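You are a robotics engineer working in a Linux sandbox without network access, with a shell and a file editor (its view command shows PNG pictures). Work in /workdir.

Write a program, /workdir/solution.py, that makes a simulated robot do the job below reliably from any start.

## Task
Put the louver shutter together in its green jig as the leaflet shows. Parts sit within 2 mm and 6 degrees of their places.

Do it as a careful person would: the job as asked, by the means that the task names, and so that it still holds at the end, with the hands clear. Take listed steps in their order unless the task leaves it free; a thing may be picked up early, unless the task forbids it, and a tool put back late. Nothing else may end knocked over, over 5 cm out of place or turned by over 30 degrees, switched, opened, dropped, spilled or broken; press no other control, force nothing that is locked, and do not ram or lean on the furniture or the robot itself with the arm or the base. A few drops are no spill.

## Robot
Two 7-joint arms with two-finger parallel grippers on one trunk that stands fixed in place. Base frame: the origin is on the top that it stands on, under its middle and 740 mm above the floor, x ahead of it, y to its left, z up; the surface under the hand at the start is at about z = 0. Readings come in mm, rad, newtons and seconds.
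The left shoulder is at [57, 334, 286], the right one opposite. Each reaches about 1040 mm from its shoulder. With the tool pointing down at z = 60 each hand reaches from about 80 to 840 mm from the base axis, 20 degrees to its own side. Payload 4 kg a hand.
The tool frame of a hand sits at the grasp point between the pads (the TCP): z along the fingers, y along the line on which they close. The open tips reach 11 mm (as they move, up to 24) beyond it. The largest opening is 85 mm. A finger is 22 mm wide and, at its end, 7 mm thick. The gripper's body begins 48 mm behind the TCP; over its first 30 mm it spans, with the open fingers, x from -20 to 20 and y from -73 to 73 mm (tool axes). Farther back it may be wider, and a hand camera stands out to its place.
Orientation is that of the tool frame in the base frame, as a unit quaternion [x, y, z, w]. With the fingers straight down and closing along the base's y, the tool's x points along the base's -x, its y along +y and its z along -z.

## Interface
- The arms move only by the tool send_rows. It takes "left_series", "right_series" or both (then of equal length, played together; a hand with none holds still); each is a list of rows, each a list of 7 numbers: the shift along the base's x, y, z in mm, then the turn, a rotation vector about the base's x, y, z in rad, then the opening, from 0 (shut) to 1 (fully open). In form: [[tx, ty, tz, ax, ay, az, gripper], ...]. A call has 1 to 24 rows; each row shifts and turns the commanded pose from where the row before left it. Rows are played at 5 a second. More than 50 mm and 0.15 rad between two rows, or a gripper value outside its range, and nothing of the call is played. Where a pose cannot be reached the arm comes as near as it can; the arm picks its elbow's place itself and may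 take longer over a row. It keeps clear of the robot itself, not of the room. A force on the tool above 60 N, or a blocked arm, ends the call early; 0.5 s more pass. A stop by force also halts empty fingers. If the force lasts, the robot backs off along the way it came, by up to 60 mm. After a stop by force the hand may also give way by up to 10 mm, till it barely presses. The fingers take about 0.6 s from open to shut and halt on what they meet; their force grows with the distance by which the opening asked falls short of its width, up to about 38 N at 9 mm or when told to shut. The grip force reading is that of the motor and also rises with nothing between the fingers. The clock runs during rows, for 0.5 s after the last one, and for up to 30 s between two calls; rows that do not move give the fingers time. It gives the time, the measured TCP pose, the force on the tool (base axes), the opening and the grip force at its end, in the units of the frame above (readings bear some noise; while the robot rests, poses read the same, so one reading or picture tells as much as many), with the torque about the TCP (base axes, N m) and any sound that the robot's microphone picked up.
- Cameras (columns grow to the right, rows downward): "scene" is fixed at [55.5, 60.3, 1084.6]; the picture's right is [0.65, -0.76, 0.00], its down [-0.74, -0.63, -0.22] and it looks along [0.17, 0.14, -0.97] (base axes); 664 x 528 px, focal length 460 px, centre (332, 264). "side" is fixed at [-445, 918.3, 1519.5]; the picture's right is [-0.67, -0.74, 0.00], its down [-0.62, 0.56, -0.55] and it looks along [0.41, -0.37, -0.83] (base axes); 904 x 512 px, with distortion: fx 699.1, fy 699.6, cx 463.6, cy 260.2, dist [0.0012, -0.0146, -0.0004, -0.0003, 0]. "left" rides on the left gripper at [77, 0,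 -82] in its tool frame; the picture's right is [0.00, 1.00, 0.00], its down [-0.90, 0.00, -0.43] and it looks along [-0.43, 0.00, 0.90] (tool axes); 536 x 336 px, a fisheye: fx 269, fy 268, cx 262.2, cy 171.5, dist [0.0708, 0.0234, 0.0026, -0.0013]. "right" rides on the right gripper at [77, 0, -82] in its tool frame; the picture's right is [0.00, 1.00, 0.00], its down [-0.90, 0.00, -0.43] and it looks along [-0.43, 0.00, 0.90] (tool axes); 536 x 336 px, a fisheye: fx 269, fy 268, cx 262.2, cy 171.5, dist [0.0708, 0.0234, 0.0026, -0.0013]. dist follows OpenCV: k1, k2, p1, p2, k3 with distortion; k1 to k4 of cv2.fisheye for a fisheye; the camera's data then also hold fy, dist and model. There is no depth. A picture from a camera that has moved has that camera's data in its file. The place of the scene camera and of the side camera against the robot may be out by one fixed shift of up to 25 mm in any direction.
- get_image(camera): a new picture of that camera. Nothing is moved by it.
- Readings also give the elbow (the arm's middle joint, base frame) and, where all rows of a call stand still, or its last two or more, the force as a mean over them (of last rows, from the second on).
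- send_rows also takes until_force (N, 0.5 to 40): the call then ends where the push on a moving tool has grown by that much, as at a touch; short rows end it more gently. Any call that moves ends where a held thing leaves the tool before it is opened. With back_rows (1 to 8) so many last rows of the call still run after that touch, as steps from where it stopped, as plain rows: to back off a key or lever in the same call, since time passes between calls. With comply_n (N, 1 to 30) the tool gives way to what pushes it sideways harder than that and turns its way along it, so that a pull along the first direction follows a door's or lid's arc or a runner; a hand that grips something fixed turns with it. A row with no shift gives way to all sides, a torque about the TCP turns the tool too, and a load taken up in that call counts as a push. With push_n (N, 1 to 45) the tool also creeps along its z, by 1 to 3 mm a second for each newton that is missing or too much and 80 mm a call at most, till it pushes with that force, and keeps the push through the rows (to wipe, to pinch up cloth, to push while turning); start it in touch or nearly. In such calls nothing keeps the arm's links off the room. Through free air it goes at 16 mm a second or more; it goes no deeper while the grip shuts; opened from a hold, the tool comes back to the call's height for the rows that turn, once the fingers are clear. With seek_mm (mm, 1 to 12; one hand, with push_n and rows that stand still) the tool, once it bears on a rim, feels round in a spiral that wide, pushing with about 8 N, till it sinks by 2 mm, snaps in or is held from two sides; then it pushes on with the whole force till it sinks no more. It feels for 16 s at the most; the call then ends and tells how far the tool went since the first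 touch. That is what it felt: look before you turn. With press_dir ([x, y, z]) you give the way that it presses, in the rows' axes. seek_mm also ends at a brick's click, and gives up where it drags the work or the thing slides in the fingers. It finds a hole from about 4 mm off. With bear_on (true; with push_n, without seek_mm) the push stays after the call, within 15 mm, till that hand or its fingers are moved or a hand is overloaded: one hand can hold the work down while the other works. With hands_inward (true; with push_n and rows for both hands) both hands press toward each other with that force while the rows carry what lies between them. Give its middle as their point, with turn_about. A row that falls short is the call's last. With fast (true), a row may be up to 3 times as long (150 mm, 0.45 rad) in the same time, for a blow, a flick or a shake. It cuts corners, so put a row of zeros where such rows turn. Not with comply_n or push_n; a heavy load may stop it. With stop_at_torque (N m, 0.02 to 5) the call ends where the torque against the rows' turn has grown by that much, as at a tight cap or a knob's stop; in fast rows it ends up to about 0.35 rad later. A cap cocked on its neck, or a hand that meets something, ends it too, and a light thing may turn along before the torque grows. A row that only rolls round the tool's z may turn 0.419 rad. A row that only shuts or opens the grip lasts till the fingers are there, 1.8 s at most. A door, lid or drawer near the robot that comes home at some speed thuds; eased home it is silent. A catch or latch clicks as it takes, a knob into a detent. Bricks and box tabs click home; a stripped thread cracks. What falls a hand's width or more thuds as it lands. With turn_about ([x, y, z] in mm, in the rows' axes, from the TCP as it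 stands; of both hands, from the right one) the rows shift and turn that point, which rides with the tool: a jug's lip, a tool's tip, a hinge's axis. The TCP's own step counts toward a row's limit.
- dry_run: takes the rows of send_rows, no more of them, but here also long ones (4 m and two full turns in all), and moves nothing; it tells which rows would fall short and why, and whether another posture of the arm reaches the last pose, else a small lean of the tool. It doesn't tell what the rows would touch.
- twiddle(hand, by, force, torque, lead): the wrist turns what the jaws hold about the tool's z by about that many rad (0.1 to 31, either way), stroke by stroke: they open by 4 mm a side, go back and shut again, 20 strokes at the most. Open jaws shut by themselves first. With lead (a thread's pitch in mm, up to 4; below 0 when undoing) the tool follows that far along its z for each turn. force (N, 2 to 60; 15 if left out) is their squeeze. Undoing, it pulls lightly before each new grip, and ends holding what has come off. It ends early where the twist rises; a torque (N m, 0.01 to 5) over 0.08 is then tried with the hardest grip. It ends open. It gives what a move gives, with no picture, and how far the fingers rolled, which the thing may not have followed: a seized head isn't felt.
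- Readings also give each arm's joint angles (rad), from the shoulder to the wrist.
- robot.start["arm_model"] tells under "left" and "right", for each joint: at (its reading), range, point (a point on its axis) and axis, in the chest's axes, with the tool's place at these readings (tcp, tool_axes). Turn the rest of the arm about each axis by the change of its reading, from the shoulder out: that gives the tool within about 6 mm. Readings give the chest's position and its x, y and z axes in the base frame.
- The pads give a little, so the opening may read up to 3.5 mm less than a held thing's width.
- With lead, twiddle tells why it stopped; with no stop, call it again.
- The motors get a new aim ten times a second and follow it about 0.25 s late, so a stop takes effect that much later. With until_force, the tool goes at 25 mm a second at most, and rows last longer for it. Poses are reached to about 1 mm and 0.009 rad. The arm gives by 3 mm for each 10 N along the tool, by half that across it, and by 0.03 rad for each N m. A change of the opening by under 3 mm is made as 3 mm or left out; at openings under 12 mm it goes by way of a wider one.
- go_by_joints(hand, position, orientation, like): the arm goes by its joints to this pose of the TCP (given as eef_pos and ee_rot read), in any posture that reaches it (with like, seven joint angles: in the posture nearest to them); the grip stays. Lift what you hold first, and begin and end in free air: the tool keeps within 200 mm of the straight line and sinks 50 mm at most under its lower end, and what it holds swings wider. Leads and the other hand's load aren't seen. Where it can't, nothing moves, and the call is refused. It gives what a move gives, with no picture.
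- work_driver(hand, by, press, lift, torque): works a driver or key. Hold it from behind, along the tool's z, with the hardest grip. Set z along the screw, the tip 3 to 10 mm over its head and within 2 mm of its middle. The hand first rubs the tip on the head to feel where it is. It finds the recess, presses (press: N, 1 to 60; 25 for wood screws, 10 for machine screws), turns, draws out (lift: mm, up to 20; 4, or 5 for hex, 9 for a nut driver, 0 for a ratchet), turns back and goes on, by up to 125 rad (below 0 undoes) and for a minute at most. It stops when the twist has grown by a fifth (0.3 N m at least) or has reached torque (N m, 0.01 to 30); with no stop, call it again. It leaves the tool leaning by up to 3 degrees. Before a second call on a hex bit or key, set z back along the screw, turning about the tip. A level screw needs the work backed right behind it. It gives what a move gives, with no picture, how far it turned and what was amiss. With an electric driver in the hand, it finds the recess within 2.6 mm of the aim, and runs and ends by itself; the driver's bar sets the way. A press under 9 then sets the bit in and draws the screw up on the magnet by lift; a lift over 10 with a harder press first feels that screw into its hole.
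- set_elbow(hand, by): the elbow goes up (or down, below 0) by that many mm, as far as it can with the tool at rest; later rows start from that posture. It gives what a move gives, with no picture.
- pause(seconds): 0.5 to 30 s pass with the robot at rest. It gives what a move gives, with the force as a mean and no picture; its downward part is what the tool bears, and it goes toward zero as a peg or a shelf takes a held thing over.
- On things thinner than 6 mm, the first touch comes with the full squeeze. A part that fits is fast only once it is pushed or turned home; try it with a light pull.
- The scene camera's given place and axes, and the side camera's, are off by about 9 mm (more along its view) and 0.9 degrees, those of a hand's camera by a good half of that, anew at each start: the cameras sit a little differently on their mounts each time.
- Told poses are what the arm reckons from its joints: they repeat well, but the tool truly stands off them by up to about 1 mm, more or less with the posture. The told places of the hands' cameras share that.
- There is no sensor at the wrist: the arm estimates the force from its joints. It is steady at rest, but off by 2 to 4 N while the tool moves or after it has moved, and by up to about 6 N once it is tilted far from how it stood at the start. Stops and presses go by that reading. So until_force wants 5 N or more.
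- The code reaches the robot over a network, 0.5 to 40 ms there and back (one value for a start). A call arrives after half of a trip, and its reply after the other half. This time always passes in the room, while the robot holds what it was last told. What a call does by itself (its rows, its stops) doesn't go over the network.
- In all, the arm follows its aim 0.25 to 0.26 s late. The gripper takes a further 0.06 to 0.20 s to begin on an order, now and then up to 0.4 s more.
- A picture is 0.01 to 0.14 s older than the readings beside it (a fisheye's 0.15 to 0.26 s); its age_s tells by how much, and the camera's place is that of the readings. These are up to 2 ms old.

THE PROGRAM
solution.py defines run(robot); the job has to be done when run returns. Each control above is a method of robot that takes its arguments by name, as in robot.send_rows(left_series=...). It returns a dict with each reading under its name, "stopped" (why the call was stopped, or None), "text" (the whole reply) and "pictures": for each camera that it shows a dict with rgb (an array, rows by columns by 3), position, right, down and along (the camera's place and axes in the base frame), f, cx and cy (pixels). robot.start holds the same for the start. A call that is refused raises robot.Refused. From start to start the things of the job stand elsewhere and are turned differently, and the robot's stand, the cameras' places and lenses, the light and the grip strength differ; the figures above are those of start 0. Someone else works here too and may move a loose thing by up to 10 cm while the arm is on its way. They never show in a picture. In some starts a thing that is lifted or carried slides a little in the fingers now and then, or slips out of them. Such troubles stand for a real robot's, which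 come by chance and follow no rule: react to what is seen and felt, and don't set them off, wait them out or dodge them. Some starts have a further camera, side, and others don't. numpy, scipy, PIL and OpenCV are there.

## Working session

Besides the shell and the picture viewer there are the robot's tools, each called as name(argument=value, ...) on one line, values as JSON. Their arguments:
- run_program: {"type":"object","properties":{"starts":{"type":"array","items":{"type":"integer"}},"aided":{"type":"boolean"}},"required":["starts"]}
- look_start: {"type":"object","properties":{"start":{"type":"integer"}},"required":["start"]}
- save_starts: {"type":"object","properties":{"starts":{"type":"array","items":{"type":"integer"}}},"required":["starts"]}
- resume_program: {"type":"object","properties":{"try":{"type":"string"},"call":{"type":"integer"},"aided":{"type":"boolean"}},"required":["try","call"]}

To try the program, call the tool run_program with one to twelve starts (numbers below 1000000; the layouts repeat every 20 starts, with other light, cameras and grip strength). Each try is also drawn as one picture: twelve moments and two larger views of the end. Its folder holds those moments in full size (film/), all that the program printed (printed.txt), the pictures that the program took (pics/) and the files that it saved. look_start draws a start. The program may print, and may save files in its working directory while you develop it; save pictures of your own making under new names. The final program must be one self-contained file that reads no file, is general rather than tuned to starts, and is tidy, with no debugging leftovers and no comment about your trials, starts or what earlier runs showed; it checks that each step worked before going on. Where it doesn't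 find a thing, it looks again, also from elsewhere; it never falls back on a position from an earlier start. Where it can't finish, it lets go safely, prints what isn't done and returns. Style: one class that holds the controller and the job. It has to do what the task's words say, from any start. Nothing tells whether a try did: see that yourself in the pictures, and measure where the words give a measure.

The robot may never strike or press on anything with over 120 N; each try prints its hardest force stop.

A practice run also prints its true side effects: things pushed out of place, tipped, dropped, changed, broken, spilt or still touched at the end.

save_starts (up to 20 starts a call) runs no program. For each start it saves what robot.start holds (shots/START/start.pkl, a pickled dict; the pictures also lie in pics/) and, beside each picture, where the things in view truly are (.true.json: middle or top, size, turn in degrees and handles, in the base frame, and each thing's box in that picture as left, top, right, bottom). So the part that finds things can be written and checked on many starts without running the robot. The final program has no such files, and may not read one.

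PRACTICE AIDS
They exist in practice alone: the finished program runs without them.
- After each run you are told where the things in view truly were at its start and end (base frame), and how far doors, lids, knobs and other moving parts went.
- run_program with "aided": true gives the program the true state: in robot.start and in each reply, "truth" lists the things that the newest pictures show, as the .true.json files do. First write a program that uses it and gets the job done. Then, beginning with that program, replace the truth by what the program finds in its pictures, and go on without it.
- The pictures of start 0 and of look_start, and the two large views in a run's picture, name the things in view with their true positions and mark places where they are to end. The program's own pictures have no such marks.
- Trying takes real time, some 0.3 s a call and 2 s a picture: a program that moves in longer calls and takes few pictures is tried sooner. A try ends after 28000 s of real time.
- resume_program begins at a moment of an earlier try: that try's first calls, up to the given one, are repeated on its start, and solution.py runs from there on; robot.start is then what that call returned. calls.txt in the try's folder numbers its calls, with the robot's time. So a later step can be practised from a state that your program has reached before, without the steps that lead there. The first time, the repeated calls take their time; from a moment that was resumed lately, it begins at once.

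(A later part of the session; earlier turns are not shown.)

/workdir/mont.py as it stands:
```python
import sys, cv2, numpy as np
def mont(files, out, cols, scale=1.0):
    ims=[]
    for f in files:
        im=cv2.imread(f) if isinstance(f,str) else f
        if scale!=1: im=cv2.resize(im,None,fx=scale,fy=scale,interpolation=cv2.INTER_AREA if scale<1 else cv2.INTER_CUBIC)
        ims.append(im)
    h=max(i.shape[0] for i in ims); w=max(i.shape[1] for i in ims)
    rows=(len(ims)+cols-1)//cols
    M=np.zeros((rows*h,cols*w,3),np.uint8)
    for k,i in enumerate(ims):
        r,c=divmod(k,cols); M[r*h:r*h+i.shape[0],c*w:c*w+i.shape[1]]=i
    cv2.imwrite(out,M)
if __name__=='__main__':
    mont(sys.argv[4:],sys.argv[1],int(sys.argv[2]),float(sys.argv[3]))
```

```bash
cd /workdir; head -54 runs/004_start3/printed.txt | cut -c1-900; python3 - <<'E'
import json,glob,pickle
for s in range(20):
    a=json.load(open(f'shots/{s}/pics/000_scene.true.json'))['things']; b=json.load(open(f'shots/{s+20}/pics/000_scene.true.json'))['things']
    A={(t['name'],tuple(t['centre'])) for t in a}; B={(t['name'],tuple(t['centre'])) for t in b}
    d=pickle.load(open(f'shots/{s}/start.pkl','rb')); e=pickle.load(open(f'shots/{s+20}/start.pkl','rb'))
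    print(s,len(A),len(B),len(A&B),d['left_eef_pos']==e['left_eef_pos'],e['pictures']['scene']['position'],[(e['pictures'][h]['f'],e['pictures'][h]['cx']) for h in ('left','right')])
E
```

```text
move right [ 400 -250  250] err [-0.6  0.2 -0.5] [-0.002 -0.006  0.   ] pics [] dt 0.3 t 1.1 [1.2, 0.7, 1.4] [-0.674, 0.375, -1.194, 1.855, 0.384, 1.166, 2.491]
zero 1.9 [399.5, -249.8, 249.5] [0.0, 1.0, 0.0, 0.001] [1.1, 1.3, 0.7] 85.2 0.1 None
zero2 2.8 [399.6, -249.8, 249.6] [0.0, 1.0, 0.0, 0.001] [1.1, 1.3, 0.6] 85.2 0.0 None
+20x 3.5 [419.5, -249.7, 249.6] [0.0, 1.0, 0.001, 0.0] [-3.1, -0.3, -0.5] 85.2 0.0 None
zero 4.2 [419.2, -249.9, 249.6] [0.0, 1.0, 0.0, 0.001] [-3.0, -0.4, -0.3] 85.2 0.1 None
+20x 4.9 [439.7, -250.1, 249.5] [0.0, 1.0, 0.001, 0.0] [-1.3, -0.3, -0.3] 85.2 0.1 None
zero 5.6 [439.6, -250.0, 249.7] [0.0, 1.0, 0.0, 0.001] [-1.8, 0.1, -0.1] 85.2 0.1 None
+20x 6.3 [459.3, -249.6, 250.1] [0.0, 1.0, 0.001, 0.0] [-1.6, 0.3, 0.6] 85.2 0.0 None
zero 7.0 [459.1, -249.9, 250.0] [0.0, 1.0, 0.0, 0.001] [-1.9, -0.1, 0.7] 85.2 0.0 None
-20x 7.8 [439.5, -250.5, 249.6] [0.0, 1.0, 0.0, 0.002] [1.4, 0.9, 0.1] 85.2 0.1 None
-20x 8.5 [419.1, -249.6, 249.4] [0.0, 1.0, 0.0, 0.002] [0.5, 0.4, 0.7] 85.2 0.1 None
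-20x 9.2 [399.4, -249.8, 250.1] [0.0, 1.0, 0.0, 0.002] [0.8, 0.9, -0.6] 85.2 0.1 None
+.3y 9.9 [399.7, -249.5, 250.1] [0.0, 1.0, 0.0, 0.001] [0.8, 1.0, -0.7] 85.2 0.0 None
+.3y 10.6 [399.8, -249.5, 250.0] [0.0, 1.0, 0.0, 0.001] [0.7, 1.0, -0.7] 85.2 0.0 None
+.3y 11.3 [399.7, -248.6, 250.3] [0.0, 1.0, 0.0, 0.001] [-0.1, -0.4, -1.1] 85.2 0.1 None
+.3y 12.0 [399.5, -248.9, 250.2] [0.0, 1.0, 0.0, 0.001] [-0.1, 0.1, -1.2] 85.2 0.1 None
+.3y 12.7 [399.8, -248.2, 250.2] [0.0, 1.0, 0.0, 0.001] [-0.6, 0.5, -0.5] 85.2 0.0 None
+.3y 13.4 [399.8, -248.3, 250.1] [0.0, 1.0, 0.0, 0.001] [-0.5, 0.5, -0.5] 85.2 0.0 None
-.3y 14.2 [399.8, -248.3, 250.1] [0.0, 1.0, 0.0, 0.001] [-0.5, 0.5, -0.4] 85.2 0.1 None
-.3y 14.9 [399.7, -249.4, 249.9] [0.0, 1.0, 0.0, 0.001] [-0.2, 1.5, 0.0] 85.2 0.0 None
-.3y 15.6 [399.8, -249.0, 250.0] [0.0, 1.0, 0.0, 0.001] [0.2, 0.9, 0.6] 85.2 0.0 None
-.3y 16.3 [399.5, -249.9, 249.8] [0.0, 1.0, 0.0, 0.001] [0.0, 0.4, 0.3] 85.2 0.1 None
-.3y 17.0 [399.7, -249.5, 249.8] [0.0, 1.0, 0.0, 0.001] [0.2, 0.6, -0.2] 85.2 0.0 None
-.3y 17.7 [399.5, -250.2, 249.8] [0.0, 1.0, 0.001, 0.001] [-0.3, 1.0, 0.3] 85.2 0.0 None
+.3x 18.4 [399.5, -250.1, 249.9] [0.0, 1.0, 0.0, 0.001] [-0.3, 1.1, 0.3] 85.2 0.1 None
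+.3x 19.1 [400.3, -249.8, 249.9] [0.0, 1.0, 0.0, 0.001] [-1.3, 0.2, 0.4] 85.2 0.0 None
+.3x 19.8 [400.2, -249.9, 250.0] [0.0, 1.0, 0.0, 0.001] [-1.0, 0.6, 0.7] 85.2 0.0 None
+.3x 20.6 [401.2, -250.2, 249.9] [0.0, 1.0, 0.0, 0.001] [-0.8, 0.5, 1.2] 85.2 0.0 None
+.3x 21.3 [401.2, -250.1, 249.9] [0.0, 1.0, 0.0, 0.001] [-0.7, 0.5, 1.2] 85.2 0.1 None
-.3z 22.0 [401.2, -250.1, 249.9] [0.0, 1.0, 0.0, 0.001] [-0.8, 0.5, 1.3] 85.2 0.0 None
-.3z 22.7 [401.2, -250.1, 249.9] [0.0, 1.0, 0.0, 0.001] [-0.7, 0.5, 1.2] 85.2 0.0 None
-.3z 23.4 [401.1, -250.4, 248.6] [0.0, 1.0, 0.0, 0.001] [-1.4, 0.6, 0.6] 85.2 0.0 None
-.3z 24.1 [401.1, -250.4, 248.6] [0.0, 1.0, 0.0, 0.001] [-1.4, 0.7, 0.7] 85.2 0.0 None
-.3z 24.8 [401.1, -250.4, 248.7] [0.0, 1.0, 0.0, 0.001] [-1.4, 0.7, 0.5] 85.2 0.1 None
+.004rz 25.5 [401.1, -250.4, 248.7] [0.0, 1.0, 0.0, 0.001] [-1.4, 0.6, 0.6] 85.2 0.0 None
+.004rz 26.2 [401.1, -250.5, 248.6] [-0.004, 1.0, 0.0, 0.001] [-0.7, 0.9, -0.5] 85.2 0.1 None
+.004rz 26.9 [401.0, -250.4, 248.6] [-0.004, 1.0, 0.0, 0.001] [-0.7, 0.9, -0.4] 85.2 0.1 None
+.004rz 27.7 [401.1, -250.5, 248.6] [-0.009, 1.0, 0.0, 0.001] [0.0, 0.7, 0.3] 85.2 0.1 None
+.004rz 28.4 [401.1, -250.4, 248.5] [-0.009, 1.0, 0.0, 0.001] [0.1, 0.7, 0.4] 85.2 0.0 None
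g0.80 29.3 [401.1, -250.5, 248.5] [-0.009, 1.0, 0.0, 0.001] [0.1, 0.7, 0.3] 68.0 0.1 None
g0.60 30.2 [401.0, -250.5, 248.5] [-0.009, 1.0, 0.0, 0.001] [0.0, 0.8, 0.4] 51.2 0.1 None
g0.50 31.1 [401.0, -250.5, 248.4] [-0.009, 1.0, 0.0, 0.001] [0.1, 0.7, 0.4] 42.0 0.0 None
g0.40 32.0 [401.0, -250.5, 248.5] [-0.009, 1.0, 0.0, 0.001] [0.0, 0.8, 0.4] 34.0 0.0 None
g0.30 33.1 [401.0, -250.5, 248.4] [-0.009, 1.0, 0.0, 0.001] [0.1, 0.8, 0.4] 25.2 0.0 None
g0.20 34.0 [401.0, -250.5, 248.4] [-0.009, 1.0, 0.0, 0.001] [0.1, 0.8, 0.4] 17.2 0.1 None
g0.15 35.1 [401.0, -250.5, 248.4] [-0.009, 1.0, 0.0, 0.001] [0.0, 0.8, 0.4] 13.2 0.1 None
g0.10 36.1 [401.0, -250.5, 248.4] [-0.009, 1.0, 0.0, 0.001] [0.1, 0.7, 0.3] 8.0 0.1 None
g0.05 37.3 [401.0, -250.5, 248.3] [-0.009, 1.0, 0.0, 0.001] [0.1, 0.8, 0.5] 4.8 0.0 None
g0.00 38.2 [401.0, -250.5, 248.3] [-0.009, 1.0, 0.0, 0.001] [0.1, 0.8, 0.4] 0.0 17.7 None
g0.10 39.1 [401.0, -250.6, 248.3] [-0.009, 1.0, 0.0, 0.001] [0.1, 0.7, 0.4] 8.0 0.0 None
g0.14 40.3 [401.0, -250.6, 248.3] [-0.009, 1.0, 0.0, 0.001] [0.1, 0.8, 0.4] 12.0 0.1 None
g0.20 41.2 [401.0, -250.6, 248.3] [-0.009, 1.0, 0.0, 0.001] [0.2, 0.7, 0.4] 16.8 0.0 None
g1.00 42.7 [401.0, -250.6, 248.2] [-0.009, 1.0, 0.0, 0.001] [0.1, 0.8, 0.4] 84.8 0.2 None
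{'stopped': None, 'text': 'right hand would fall short: row 1 (row 1: joint 4 at its end (1 is at the shoulder); short by 180.0 mm and 0.332 rad; no clear posture reaches the last pose from here)', 'right hand would fall short': 'row 1 (row 1: joint 4 at its end (1 is at the shoulder); short by 180.0 mm and 0.332 rad; no clear posture reaches the last pose from here)', 'pictures': {}}
0 16 16 16 False [-192.7   87.7 1375.9] [(269.0, 262.2), (269.0, 262.2)]
1 16 16 16 False [  26.3  105.4 1122.4] [(269.0, 262.2), (269.0, 262.2)]
2 16 16 16 False [ -76.4   69.8 1097.9] [(269.0, 262.2), (269.0, 262.2)]
3 16 16 15 False [  -3.    44.7 1077.3] [(269.0, 262.2), (269.0, 262.2)]
4 16 16 13 False [-179.6  334.  1429.1] [(269.0, 262.2), (269.0, 262.2)]
5 16 16 11 False [ -42.6  253.2 1138.7] [(269.0, 262.2), (269.0, 262.2)]
6 16 16 16 False [ 169.1  -58.6 1156.8] [(269.0, 262.2), (269.0, 262.2)]
7 16 16 16 False [ -60.4   -9.8 1075.1] [(269.0, 262.2), (269.0, 262.2)]
8 16 16 12 False [ -30.2  -90.4 1087.7] [(269.0, 262.2), (269.0, 262.2)]
9 16 16 13 False [ 495.7  -90.6 1448.7] [(269.0, 262.2), (269.0, 262.2)]
10 16 16 16 False [-114.1  128.4 1429.6] [(269.0, 262.2), (269.0, 262.2)]
11 16 16 16 False [   5.1  -75.  1174.5] [(269.0, 262.2), (269.0, 262.2)]
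12 16 16 13 False [ 293.5  368.3 1121.8] [(269.0, 262.2), (269.0, 262.2)]
13 16 16 14 False [  34.6   53.  1141.2] [(269.0, 262.2), (269.0, 262.2)]
14 16 16 12 False [  -6.1  -94.9 1146.9] [(269.0, 262.2), (269.0, 262.2)]
15 16 16 16 False [  37.8 -250.6 1110.4] [(269.0, 262.2), (269.0, 262.2)]
16 16 16 16 False [   9.5   14.3 1149.1] [(269.0, 262.2), (269.0, 262.2)]
17 16 16 12 False [ -39.6  -71.9 1144.6] [(269.0, 262.2), (269.0, 262.2)]
18 16 16 14 False [ -52.  -111.5 1064.6] [(269.0, 262.2), (269.0, 262.2)]
19 16 16 16 False [ -38.4  -36.9 1088.8] [(269.0, 262.2), (269.0, 262.2)]
```

```bash
cd /workdir; python3 - <<'E'
import json,glob,pickle
for s in range(20):
    a=json.load(open(f'shots/{s}/pics/000_scene.true.json'))['things']; b=json.load(open(f'shots/{s+20}/pics/000_scene.true.json'))['things']
    for x,y in zip(a,b):
        if x['centre']!=y['centre']: print(s,x['name'],x['centre'],y['centre'],x['yaw'],y['yaw'],x['tilt'],y['tilt'])
E
```

```text
3 corner peg [395.0, -353.0, 19.0] [395.0, -354.0, 19.0] 39.0 39.0 0 0
4 shutter rail [515.0, -271.0, 14.0] [515.0, -272.0, 14.0] -177.0 -177.0 0 0
4 cover strip [315.0, 591.0, 5.0] [316.0, 591.0, 5.0] -2.0 -2.0 0 0
4 corner peg [426.0, -86.0, 19.0] [426.0, -87.0, 19.0] -100.0 -100.0 0 0
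5 hinge stile [325.0, 349.0, 14.0] [325.0, 350.0, 14.0] 174.0 174.0 0 0
5 plain stile [344.0, 426.0, 14.0] [343.0, 426.0, 14.0] 177.0 177.0 0 0
5 shutter rail [276.0, -367.0, 14.0] [277.0, -367.0, 14.0] -101.0 -101.0 0 0
5 shutter rail [580.0, -275.0, 14.0] [580.0, -274.0, 14.0] -158.0 -158.0 0 0
5 corner peg [464.0, 245.0, 19.0] [464.0, 246.0, 19.0] -88.0 -88.0 0 0
8 shutter rail [560.0, -412.0, 14.0] [560.0, -411.0, 14.0] 169.0 169.0 0 0
8 cover strip [302.0, 385.0, 5.0] [301.0, 385.0, 5.0] 172.0 172.0 0 0
8 corner peg [209.0, -229.0, 19.0] [210.0, -229.0, 19.0] 158.0 158.0 0 0
8 corner peg [464.0, -135.0, 19.0] [465.0, -135.0, 19.0] -6.0 -6.0 0 0
9 shutter rail [430.0, -127.0, 14.0] [430.0, -128.0, 14.0] 5.0 5.0 0 0
9 shutter rail [514.0, -182.0, 14.0] [514.0, -183.0, 14.0] 1.0 1.0 0 0
9 corner peg [653.0, -71.0, 19.0] [653.0, -72.0, 19.0] -27.0 -27.0 0 0
12 cover strip [352.0, 672.0, 5.0] [352.0, 671.0, 5.0] 165.0 165.0 0 0
12 corner peg [574.0, -62.0, 19.0] [573.0, -62.0, 19.0] 64.0 64.0 0 0
12 corner peg [512.0, 27.0, 19.0] [512.0, 26.0, 19.0] 116.0 116.0 0 0
13 hinge stile [435.0, 272.0, 14.0] [435.0, 271.0, 14.0] 180.0 180.0 0 0
13 corner peg [424.0, -284.0, 19.0] [423.0, -284.0, 19.0] 31.0 31.0 0 0
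14 plain stile [490.0, 334.0, 14.0] [490.0, 335.0, 14.0] 178.0 178.0 0 0
14 shutter rail [308.0, -496.0, 14.0] [309.0, -496.0, 14.0] 61.0 61.0 0 0
14 corner peg [489.0, 173.0, 19.0] [488.0, 173.0, 19.0] -140.0 -140.0 0 0
14 corner peg [620.0, -322.0, 19.0] [620.0, -321.0, 19.0] -87.0 -87.0 0 0
17 hinge stile [331.0, 248.0, 14.0] [331.0, 247.0, 14.0] -180.0 -180.0 0 0
17 cover strip [310.0, 379.0, 5.0] [310.0, 378.0, 5.0] 0.0 0.0 0 0
17 shutter rail [491.0, -408.0, 14.0] [490.0, -408.0, 14.0] 37.0 37.0 0 0
17 cover strip [440.0, 512.0, 5.0] [440.0, 511.0, 5.0] -15.0 -15.0 0 0
18 corner peg [461.0, 214.0, 19.0] [462.0, 214.0, 19.0] 165.0 165.0 0 0
18 corner peg [453.0, -555.0, 19.0] [453.0, -556.0, 19.0] 28.0 28.0 0 0
```

```bash
cd /workdir; cat > vis0.py <<'E'
import numpy as np, cv2, pickle
from types import SimpleNamespace as NS
from scipy.spatial.transform import Rotation as Rot
def mkview(p,hand=None):
    v=NS(rgb=p['rgb'],c0=np.array(p['position'],float),R0=np.array([p['right'],p['down'],p['along']],float).T,f=np.array([p['f'],p.get('fy',p['f'])]),pp=np.array([p['cx'],p['cy']]),k=p.get('dist'),hand=hand)
    u,_,vt=np.linalg.svd(v.R0); v.R0=u@vt
    v.R=v.R0; v.c=v.c0
    return v
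def setm(v,m):
    v.R=v.R0@Rot.from_rotvec(m[3:]).as_matrix(); v.c=v.c0+v.R0@m[:3]
def proj(v,P):
    q=(P-v.c)@v.R
    r=np.hypot(q[...,0],q[...,1])+1e-9
    t=np.arctan2(r,q[...,2]); t2=t*t; k=v.k
    td=t*(1+t2*(k[0]+t2*(k[1]+t2*(k[2]+t2*k[3]))))
    return q[...,:2]*(td/r)[...,None]*v.f+v.pp
def ortho(v,x0,x1,y0,y1,z,s):
    X,Y=np.meshgrid(np.arange(x1,x0,-1/s),np.arange(y1,y0,-1/s),indexing='ij')
    uv=proj(v,np.stack([X,Y,np.full_like(X,z)],-1)).astype(np.float32)
    im=cv2.remap(v.rgb,uv[...,0],uv[...,1],cv2.INTER_CUBIC)[...,::-1].copy()
    return im
def grid(im,x0,x1,y0,y1,s,step=20):
    for x in range(int(np.ceil(x0/step))*step,int(x1),step):
        r=int((x1-x)*s); cv2.line(im,(0,r),(12,r),(0,255,255),1); cv2.putText(im,str(x),(14,r+4),0,0.4,(0,255,255),1)
        for y in range(int(np.ceil(y0/step))*step,int(y1),step):
            cv2.circle(im,(int((y1-y)*s),r),1,(0,255,255),-1)
    for y in range(int(np.ceil(y0/step))*step,int(y1),step):
        c=int((y1-y)*s); cv2.putText(im,str(y),(c-10,12),0,0.4,(0,255,255),1)
    return im
def loadlog(f):
    return [mkview(r['pictures'][cam],cam) for tag,cam,r in pickle.load(open(f,'rb'))]
E
python3 - <<'E'
from vis0 import *
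V=loadlog('runs/004_start3/log.pkl')
a=grid(ortho(V[0],200,560,-200,300,12,3.5),200,560,-200,300,3.5)
cv2.imwrite('v/a.jpg',a)
E
```

```text
(no output)
```

View /workdir/v/a.jpg

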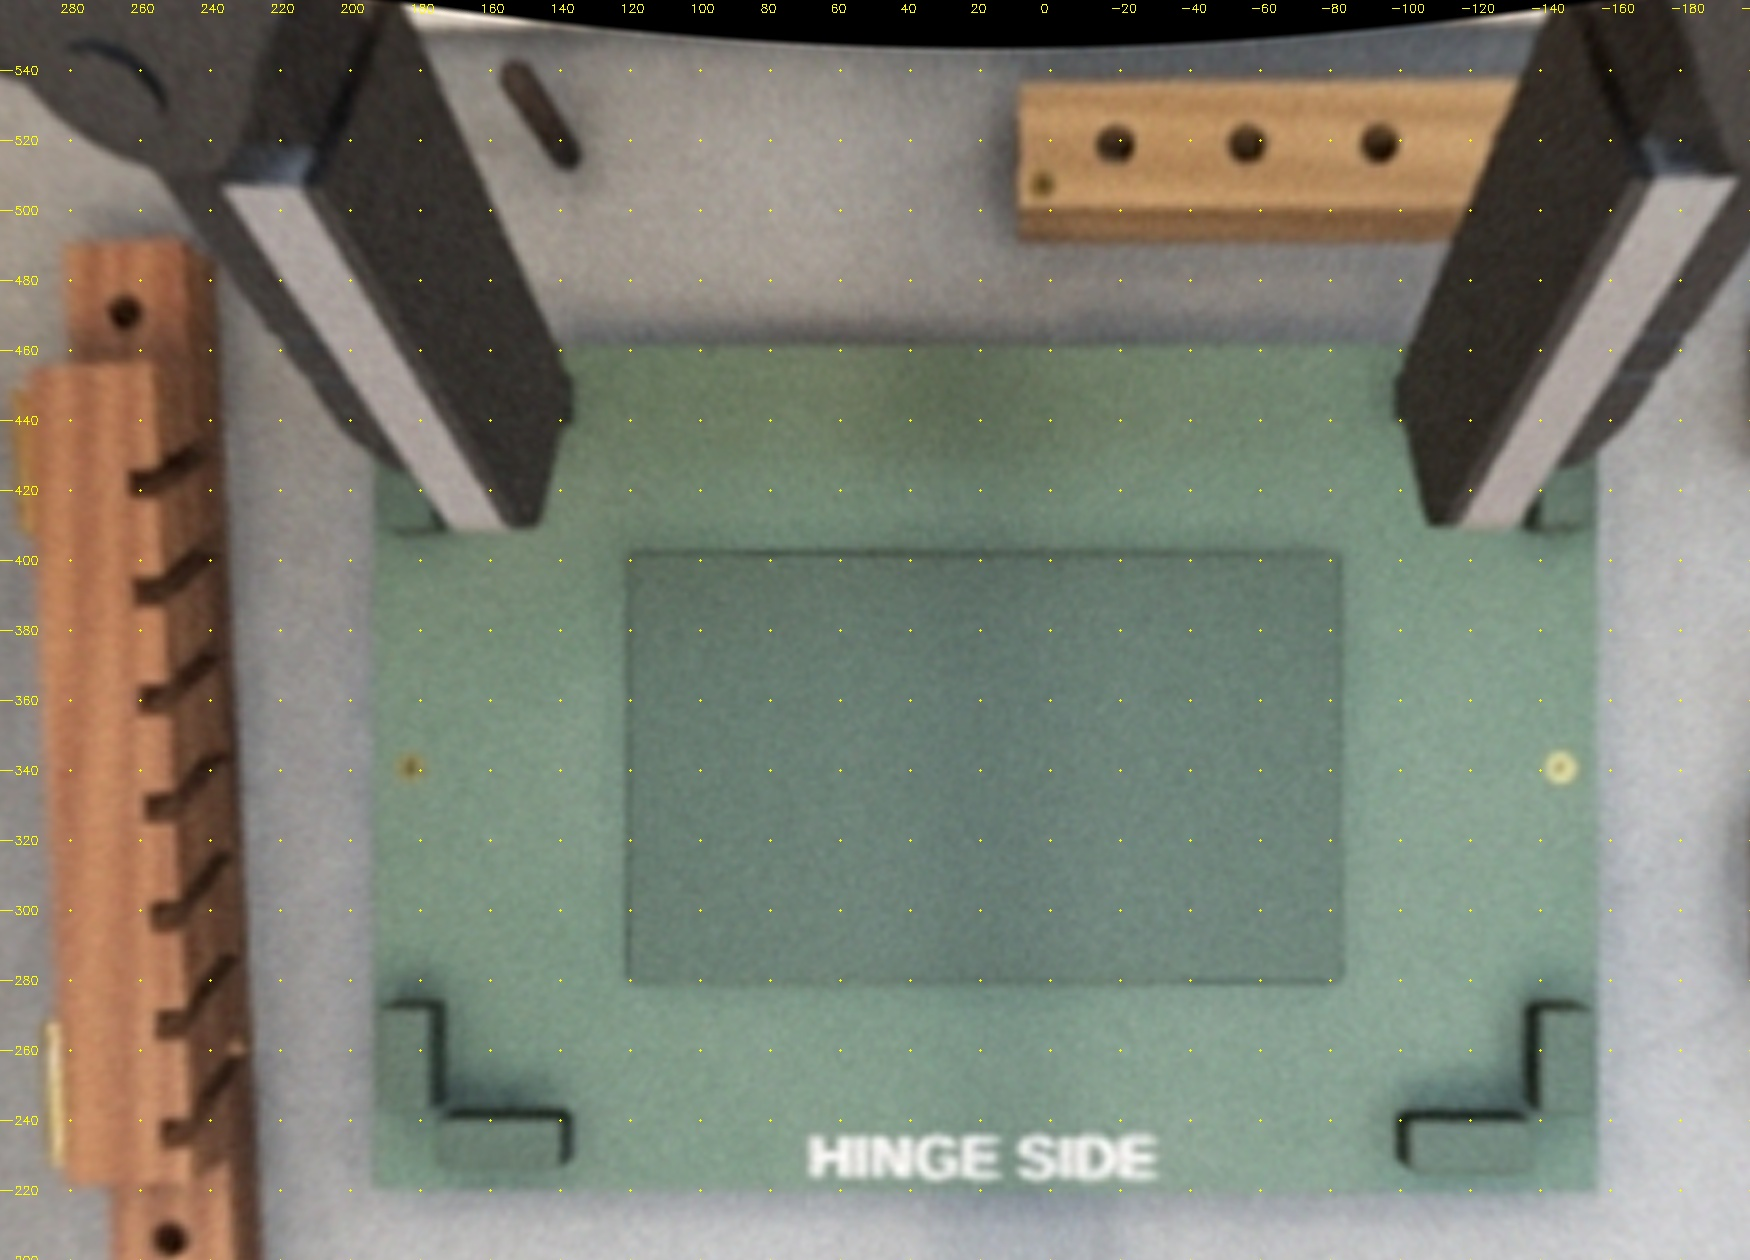

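```bash
cd /workdir; cat > meas.py <<'E'
from vis0 import *
from scipy.optimize import least_squares
from scipy.ndimage import gaussian_filter1d
X,Y,Z=np.eye(3)
def seg(a,b,n1,n2,n):
    a=np.array(a,float);b=np.array(b,float); t=(np.arange(n)+.5)/n
    T=(b-a)/np.linalg.norm(b-a)
    return np.c_[a+(b-a)*t[:,None],np.tile(np.r_[T,n1,n2],(n,1))]
def rect(x0,x1,y0,y1,z,nx,ny,top=Z,m=1.5):
    return [seg((x0+m,y0,z),(x1-m,y0,z),top,-Y,nx),seg((x0+m,y1,z),(x1-m,y1,z),top,Y,nx),seg((x0,y0+m,z),(x0,y1-m,z),top,-X,ny),seg((x1,y0+m,z),(x1,y1-m,z),top,X,ny)]
def circ(c,r,n=12):
    a=np.arange(n)*2*np.pi/n; d=np.c_[np.cos(a),np.sin(a),0*a]
    return np.c_[np.array(c)+r*d,np.cross(Z,d),np.tile(Z,(n,1)),np.tile(Z,(n,1))]
def blocked(c,P,boxes):
    out=np.zeros(len(P),bool); d=P-c; d=np.where(abs(d)<1e-9,1e-9,d)
    for lo,hi in boxes:
        a=(np.array(lo)+.4-c)/d; b=(np.array(hi)-.4-c)/d
        t0=np.minimum(a,b).max(1); t1=np.maximum(a,b).min(1)
        out|=(t0<t1)&(t0<1)&(t1>0)
    return out
def fingermask(hand):
    m=np.zeros((336,536),np.uint8)
    if hand=='left': pl=[[(140,228),(168,228),(176,265),(150,336),(0,336),(10,300),(90,290)],[(358,228),(390,228),(445,295),(520,300),(536,336),(385,336),(350,262)]]
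    else: pl=[[(128,205),(158,205),(170,245),(130,336),(0,336),(0,275),(75,270)],[(364,205),(400,205),(460,270),(536,280),(536,336),(400,336),(356,245)]]
    for p in pl: cv2.fillPoly(m,[np.array(p)],1)
    return m>0
def search(v,uv,nr,rng,sig=0.9):
    s=np.arange(-rng-3,rng+3.01,.5); tg=np.c_[-nr[:,1],nr[:,0]]
    img=v.rgb.astype(np.float32); prof=0
    for o in (-1.5,-.5,.5,1.5):
        g=(uv[:,None]+nr[:,None]*s[None,:,None]+o*tg[:,None]).astype(np.float32)
        prof=prof+cv2.remap(img,g[...,0],g[...,1],cv2.INTER_LINEAR,borderMode=cv2.BORDER_REPLICATE)/4
    d=gaussian_filter1d(prof,sig*2,axis=1,order=1)*2
    lum=d.mean(2); m=np.sqrt(lum**2+4*((d-lum[...,None])**2).sum(2))
    pk=np.zeros_like(m,bool); pk[:,1:-1]=(m[:,1:-1]>=m[:,:-2])&(m[:,1:-1]>m[:,2:]); pk&=abs(s)<=rng
    sc=np.where(pk,m*np.exp(-.5*(s/(rng*.7))**2),0); i=sc.argmax(1).clip(1,len(s)-2); k=np.arange(len(uv))
    a,b,c=m[k,i-1],m[k,i],m[k,i+1]
    off=s[i]+.25*(a-c)/np.minimum(a-2*b+c,-1e-6)
    return off,np.where(sc.max(1)>0,b,0)
def fit(V,model,p0,free,mounts,fitmount=True,rngs=(10,6,4,3,2,2),dev=(0.4,0.0015),devs=None,thr=4):
    p=dict(p0); hands=sorted({v.hand for v in V}) if fitmount else []
    devs=np.zeros((len(V),6)) if devs is None else devs
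    def unpack(x):
        p.update(zip(free,x)); k=len(free)
        for h in hands: mounts[h]=x[k:k+6]; k+=6
        D=x[k:].reshape(-1,6)
        for v,d in zip(V,D): setm(v,mounts[v.hand]+d*np.repeat(dev,3))
        return D
    x=np.r_[[p[k] for k in free],np.ravel([mounts[h] for h in hands]),devs.ravel()]
    def world():
        E,boxes=model(p); R=Rot.from_euler('z',p['yaw'],degrees=True).as_matrix(); t=np.array([p['x'],p['y'],p['z']])
        return E,boxes,R,t
    for rng in rngs:
        unpack(x); E,boxes,R,t=world(); P=E[:,:3]@R.T+t; obs=[]
        for v in V:
            cl=(v.c-t)@R; d=cl-E[:,:3]; d/=np.linalg.norm(d,axis=1)[:,None]
            f1=(d*E[:,6:9]).sum(1); f2=(d*E[:,9:12]).sum(1)
            ok=(np.maximum(f1,f2)>.12)&~blocked(cl,E[:,:3],boxes)
            uv=proj(v,P); tg=proj(v,P+.1*E[:,3:6]@R.T)-uv; tg/=np.linalg.norm(tg,axis=1)[:,None]+1e-9
            ok&=(uv>4).all(1)&(uv<[531,331]).all(1)
            ok[ok]&=~fingermask(v.hand)[uv[ok,1].astype(int),uv[ok,0].astype(int)]
            i=np.flatnonzero(ok); nr=np.c_[-tg[i,1],tg[i,0]]
            if len(i)==0: obs.append((i,uv[i],nr,np.zeros(0))); continue
            dd=uv[i][:,None]-uv[i][None]; dn=abs((dd*nr[:,None]).sum(2)); dt=abs((dd*tg[i][:,None]).sum(2))
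            far=np.linalg.norm(np.cross(E[i,None,:3]-E[None,i,:3],E[i,None,3:6]),axis=2)>1.9
            keep=~((dn<3)&(dt<6)&far&(abs(tg[i]@tg[i].T)>.95)).any(1); i=i[keep]; nr=nr[keep]
            if len(i)==0: obs.append((i,uv[i],nr,np.zeros(0))); continue
            off,m=search(v,uv[i],nr,rng); g=m>thr
            obs.append((i[g],uv[i[g]]+off[g,None]*nr[g],nr[g],np.minimum(m[g]/10,1)))
        def res(x,raw=False):
            D=unpack(x); E,_,R,t=world(); P=E[:,:3]@R.T+t
            r=[((proj(v,P[i])-q)*n).sum(1) for v,(i,q,n,w) in zip(V,obs)]
            if raw: return r
            r=np.concatenate([a*o[3] for a,o in zip(r,obs)]); c=rng/5
            r=np.sign(r)*c*np.sqrt(np.log1p((r/c)**2))
            return np.r_[r,D.ravel()*1.0,(x[:len(free)]-[p0[k] for k in free])*.05]
        x=least_squares(res,x,x_scale='jac',max_nfev=8).x
        r=np.concatenate(res(x,True)); print(rng,len(r),'med %.3f'%np.median(abs(r)))
    D=unpack(x); E,_,R,t=world()
    for v,o in zip(V,obs): v.pts=proj(v,E[o[0],:3]@R.T+t); v.obs=o[1]
    return p,D
def draw(v,s=3):
    im=cv2.resize(v.rgb[...,::-1],None,fx=s,fy=s,interpolation=cv2.INTER_CUBIC)
    for a in v.pts: cv2.circle(im,tuple(np.round((a+.5)*s-.5).astype(int)),1,(0,255,255),-1)
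    return im
def jig(p):
    h=p['h']; E=rect(-p['W'],p['W'],-p['L'],p['L'],h,24,34)+rect(-p['pw'],p['pw'],-p['pl'],p['pl'],h+p['ph'],12,20)
    B=[((-p['W'],-p['L'],0),(p['W'],p['L'],h))]
    for sx in (-1,1):
        for sy in (-1,1):
            for xs,ys in (((p['a0'],p['a1']),(p['a2'],p['a3'])),((p['b0'],p['b1']),(p['b2'],p['b3']))):
                x0,x1=sorted(sx*np.array(xs)); y0,y1=sorted(sy*np.array(ys))
                n=(3,7) if x1-x0<20 else (7,3)
                E+=rect(x0,x1,y0,y1,h+p['bh'],*n)+rect(x0,x1,y0,y1,h,*n,top=-Z); B.append(((x0,y0,h-1),(x1,y1,h+p['bh'])))
    for sy in (-1,1): E.append(circ((0,sy*p['sy'],h),p['sr'],8))
    return np.concatenate(E),B
JIG=dict(x=340,y=19,z=0,yaw=0,h=10,W=119,L=172,pw=60,pl=100,ph=2,a0=96,a1=110,a2=116,a3=150,b0=66,b1=96,b2=151,b3=165,bh=10,sy=162,sr=4)
E
cat > m1.py <<'E'
from meas import *
from mont import mont
V=loadlog('runs/004_start3/log.pkl'); J=V[:8]+V[18:25]
mounts={'left':np.zeros(6),'right':np.zeros(6)}
def coarse(p):
    return np.concatenate(rect(-p['W'],p['W'],-p['L'],p['L'],p['h'],24,34)),[]
p,D=fit(J,coarse,JIG,['x','y','yaw','W','L'],mounts,rngs=(16,12,8,5,3),dev=(.1,.0003))
print(p,mounts)
p,D=fit(J,jig,p,[k for k in JIG if k not in('z','h')],mounts,rngs=(5,4,3,2,2))
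print({k:round(float(x),2) for k,x in p.items()},mounts); print(np.round(D*np.repeat((.4,1.5),3),1))
pickle.dump((p,mounts),open('jig.pkl','wb'))
mont([draw(J[i],2) for i in (1,4,6,13)],'v/a.jpg',2)
E
time python3 m1.py
```

```text
16 1206 med 1.280
12 1163 med 0.866
8 1145 med 0.377
5 1178 med 0.249
3 1161 med 0.199
{'x': np.float64(336.8427397294885), 'y': np.float64(20.190069790695418), 'z': 0, 'yaw': np.float64(-0.012880863336532992), 'h': 10, 'W': np.float64(118.54722762761665), 'L': np.float64(171.77099662956277), 'pw': 60, 'pl': 100, 'ph': 2, 'a0': 96, 'a1': 110, 'a2': 116, 'a3': 150, 'b0': 66, 'b1': 96, 'b2': 151, 'b3': 165, 'bh': 10, 'sy': 162, 'sr': 4} {'left': array([-1.17949174e+00, -5.55888063e+00,  7.94099406e+00, -5.31169532e-03,
        7.35657707e-03, -5.12425067e-04]), 'right': array([ 8.02930808e-02,  5.38388491e+00,  1.38921491e+01, -5.14745350e-03,
        1.74163468e-03, -6.27773945e-03])}
5 3908 med 0.209
4 3748 med 0.198
3 3710 med 0.185
2 3697 med 0.180
2 3761 med 0.184
{'x': 336.69, 'y': 19.99, 'z': 0.0, 'yaw': -0.03, 'h': 10.0, 'W': 119.07, 'L': 172.24, 'pw': 61.14, 'pl': 100.52, 'ph': 2.45, 'a0': 96.04, 'a1': 111.18, 'a2': 116.03, 'a3': 150.37, 'b0': 65.47, 'b1': 94.75, 'b2': 151.36, 'b3': 164.87, 'bh': 9.61, 'sy': 161.48, 'sr': 4.02} {'left': array([-1.47539752e+00, -4.81312856e+00,  7.03328754e+00, -2.15015103e-03,
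        7.93484902e-03,  2.22954987e-05]), 'right': array([-1.89433774e-01,  5.30966815e+00,  1.27759281e+01, -4.73387576e-03,
        2.20650674e-03, -5.96852558e-03])}
[[-0.1  0.1  0.1 -0.7 -0.5  0.1]
 [-0.2 -0.1 -0.   0.6 -0.7 -0.2]
 [-0.   0.1 -0.1 -0.5  0.2 -0.1]
 [-0.1  0.1  0.4 -0.5 -0.4  0.2]
 [ 0.   0.2  0.  -0.6  0.5  0.3]
 [ 0.1  0.1 -0.   0.1 -0.2 -0.1]
 [ 0.2 -0.3 -0.3  1.3  1.  -0.4]
 [ 0.1 -0.2 -0.1  0.4  0.2  0.1]
 [ 0.   0.1  0.1 -0.4  0.1 -0.1]
 [ 0.1  0.1  0.1  0.  -0.1  0.1]
 [ 0.1  0.  -0.1 -0.1  0.2  0.1]
 [-0.1  0.  -0.   0.1  0.5  0.1]
 [ 0.   0.2  0.  -0.5 -0.5  0.2]
 [-0.2 -0.4 -0.1  0.9 -0.1 -0.3]
 [ 0.   0.   0.   0.   0.   0. ]]
real	0m19.517s
user	0m28.541s
sys	0m0.269s
```

View /workdir/v/a.jpg

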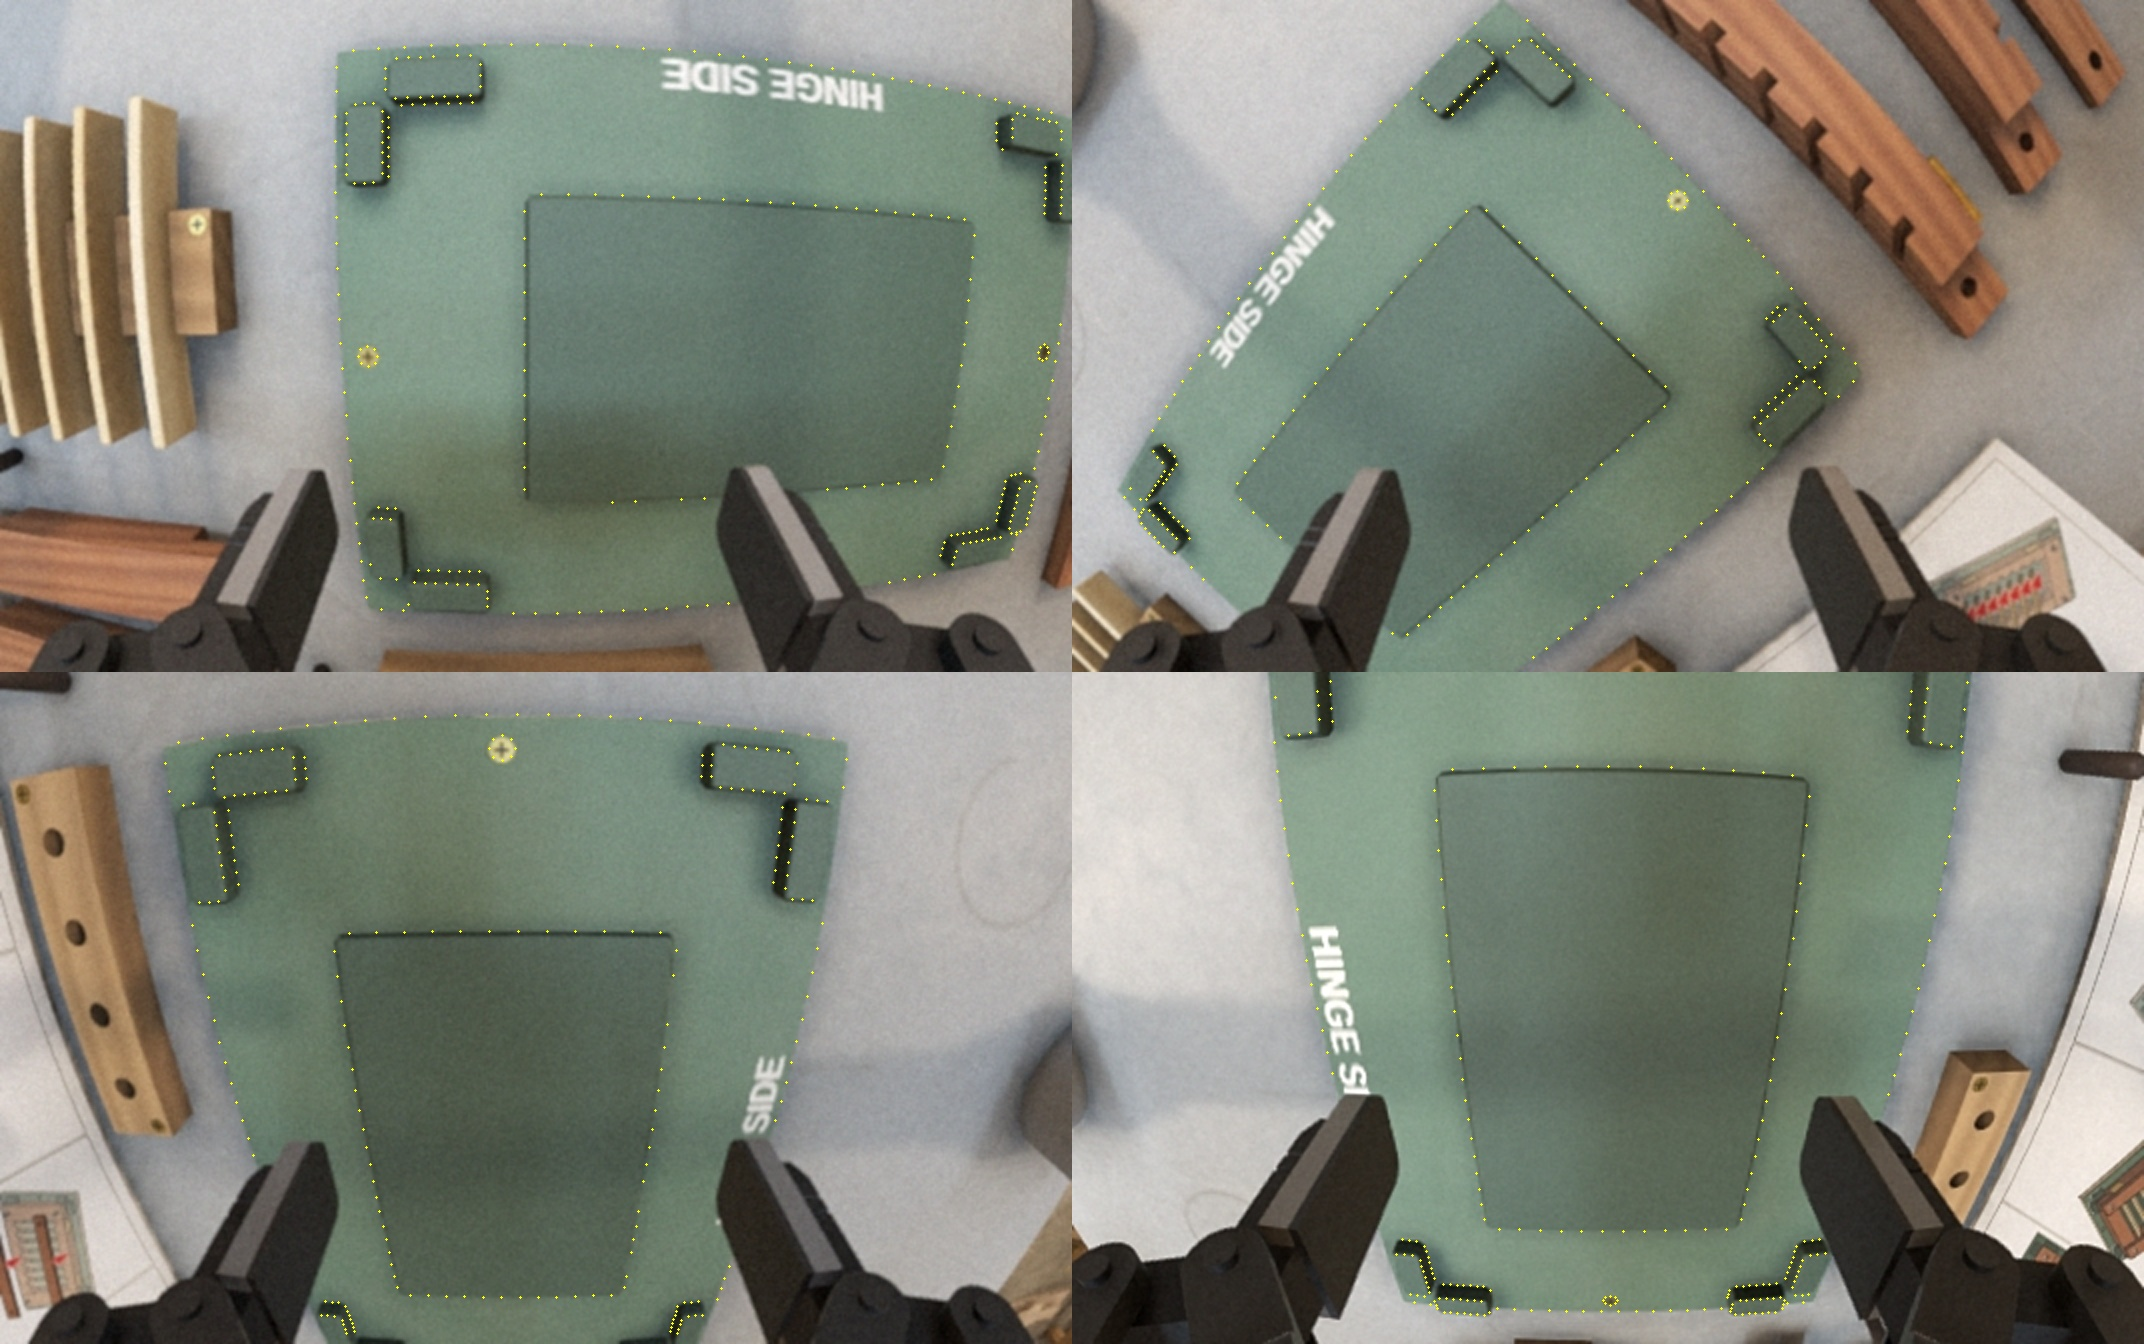

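```bash
cd /workdir; cat > m2.py <<'E'
from meas import *
V=loadlog('runs/004_start3/log.pkl'); pj,mounts=pickle.load(open('jig.pkl','rb'))
for v in V: setm(v,mounts[v.hand])
R=Rot.from_euler('z',-177,degrees=True).as_matrix(); t=np.array([335,257,0])
def plane(v,o,a,b,na,nb,s):
    A,Bb=np.meshgrid(np.arange(0,na,1/s),np.arange(0,nb,1/s))
    P=(o+A[...,None]*a+Bb[...,None]*b)@R.T+t
    uv=proj(v,P).astype(np.float32)
    im=cv2.remap(v.rgb,uv[...,0],uv[...,1],cv2.INTER_CUBIC)[...,::-1].copy()
    return im
ims=[]
for i in (12,13):
    im=plane(V[i],np.array([-160,17,40]),X,-Z,320,50,6); im=np.clip(im*1.7,0,255).astype(np.uint8)
    for x in range(-160,160,10):
        for z in range(0,41,10): cv2.circle(im,((x+160)*6,(40-z)*6),1,(0,255,255),-1)
        if x%20==0: cv2.putText(im,str(x),((x+160)*6-10,290),0,.45,(0,255,255),1)
    ims.append(im)
im=plane(V[9],np.array([-160,30,28]),X,-Y,320,60,6)
for x in range(-160,160,10):
    for y in range(-20,21,10): cv2.circle(im,((x+160)*6,(30-y)*6),1,(0,255,255),-1)
ims.append(im)
cv2.imwrite('v/a.jpg',np.vstack(ims))
E
python3 m2.py
```

```text
(no output)
```

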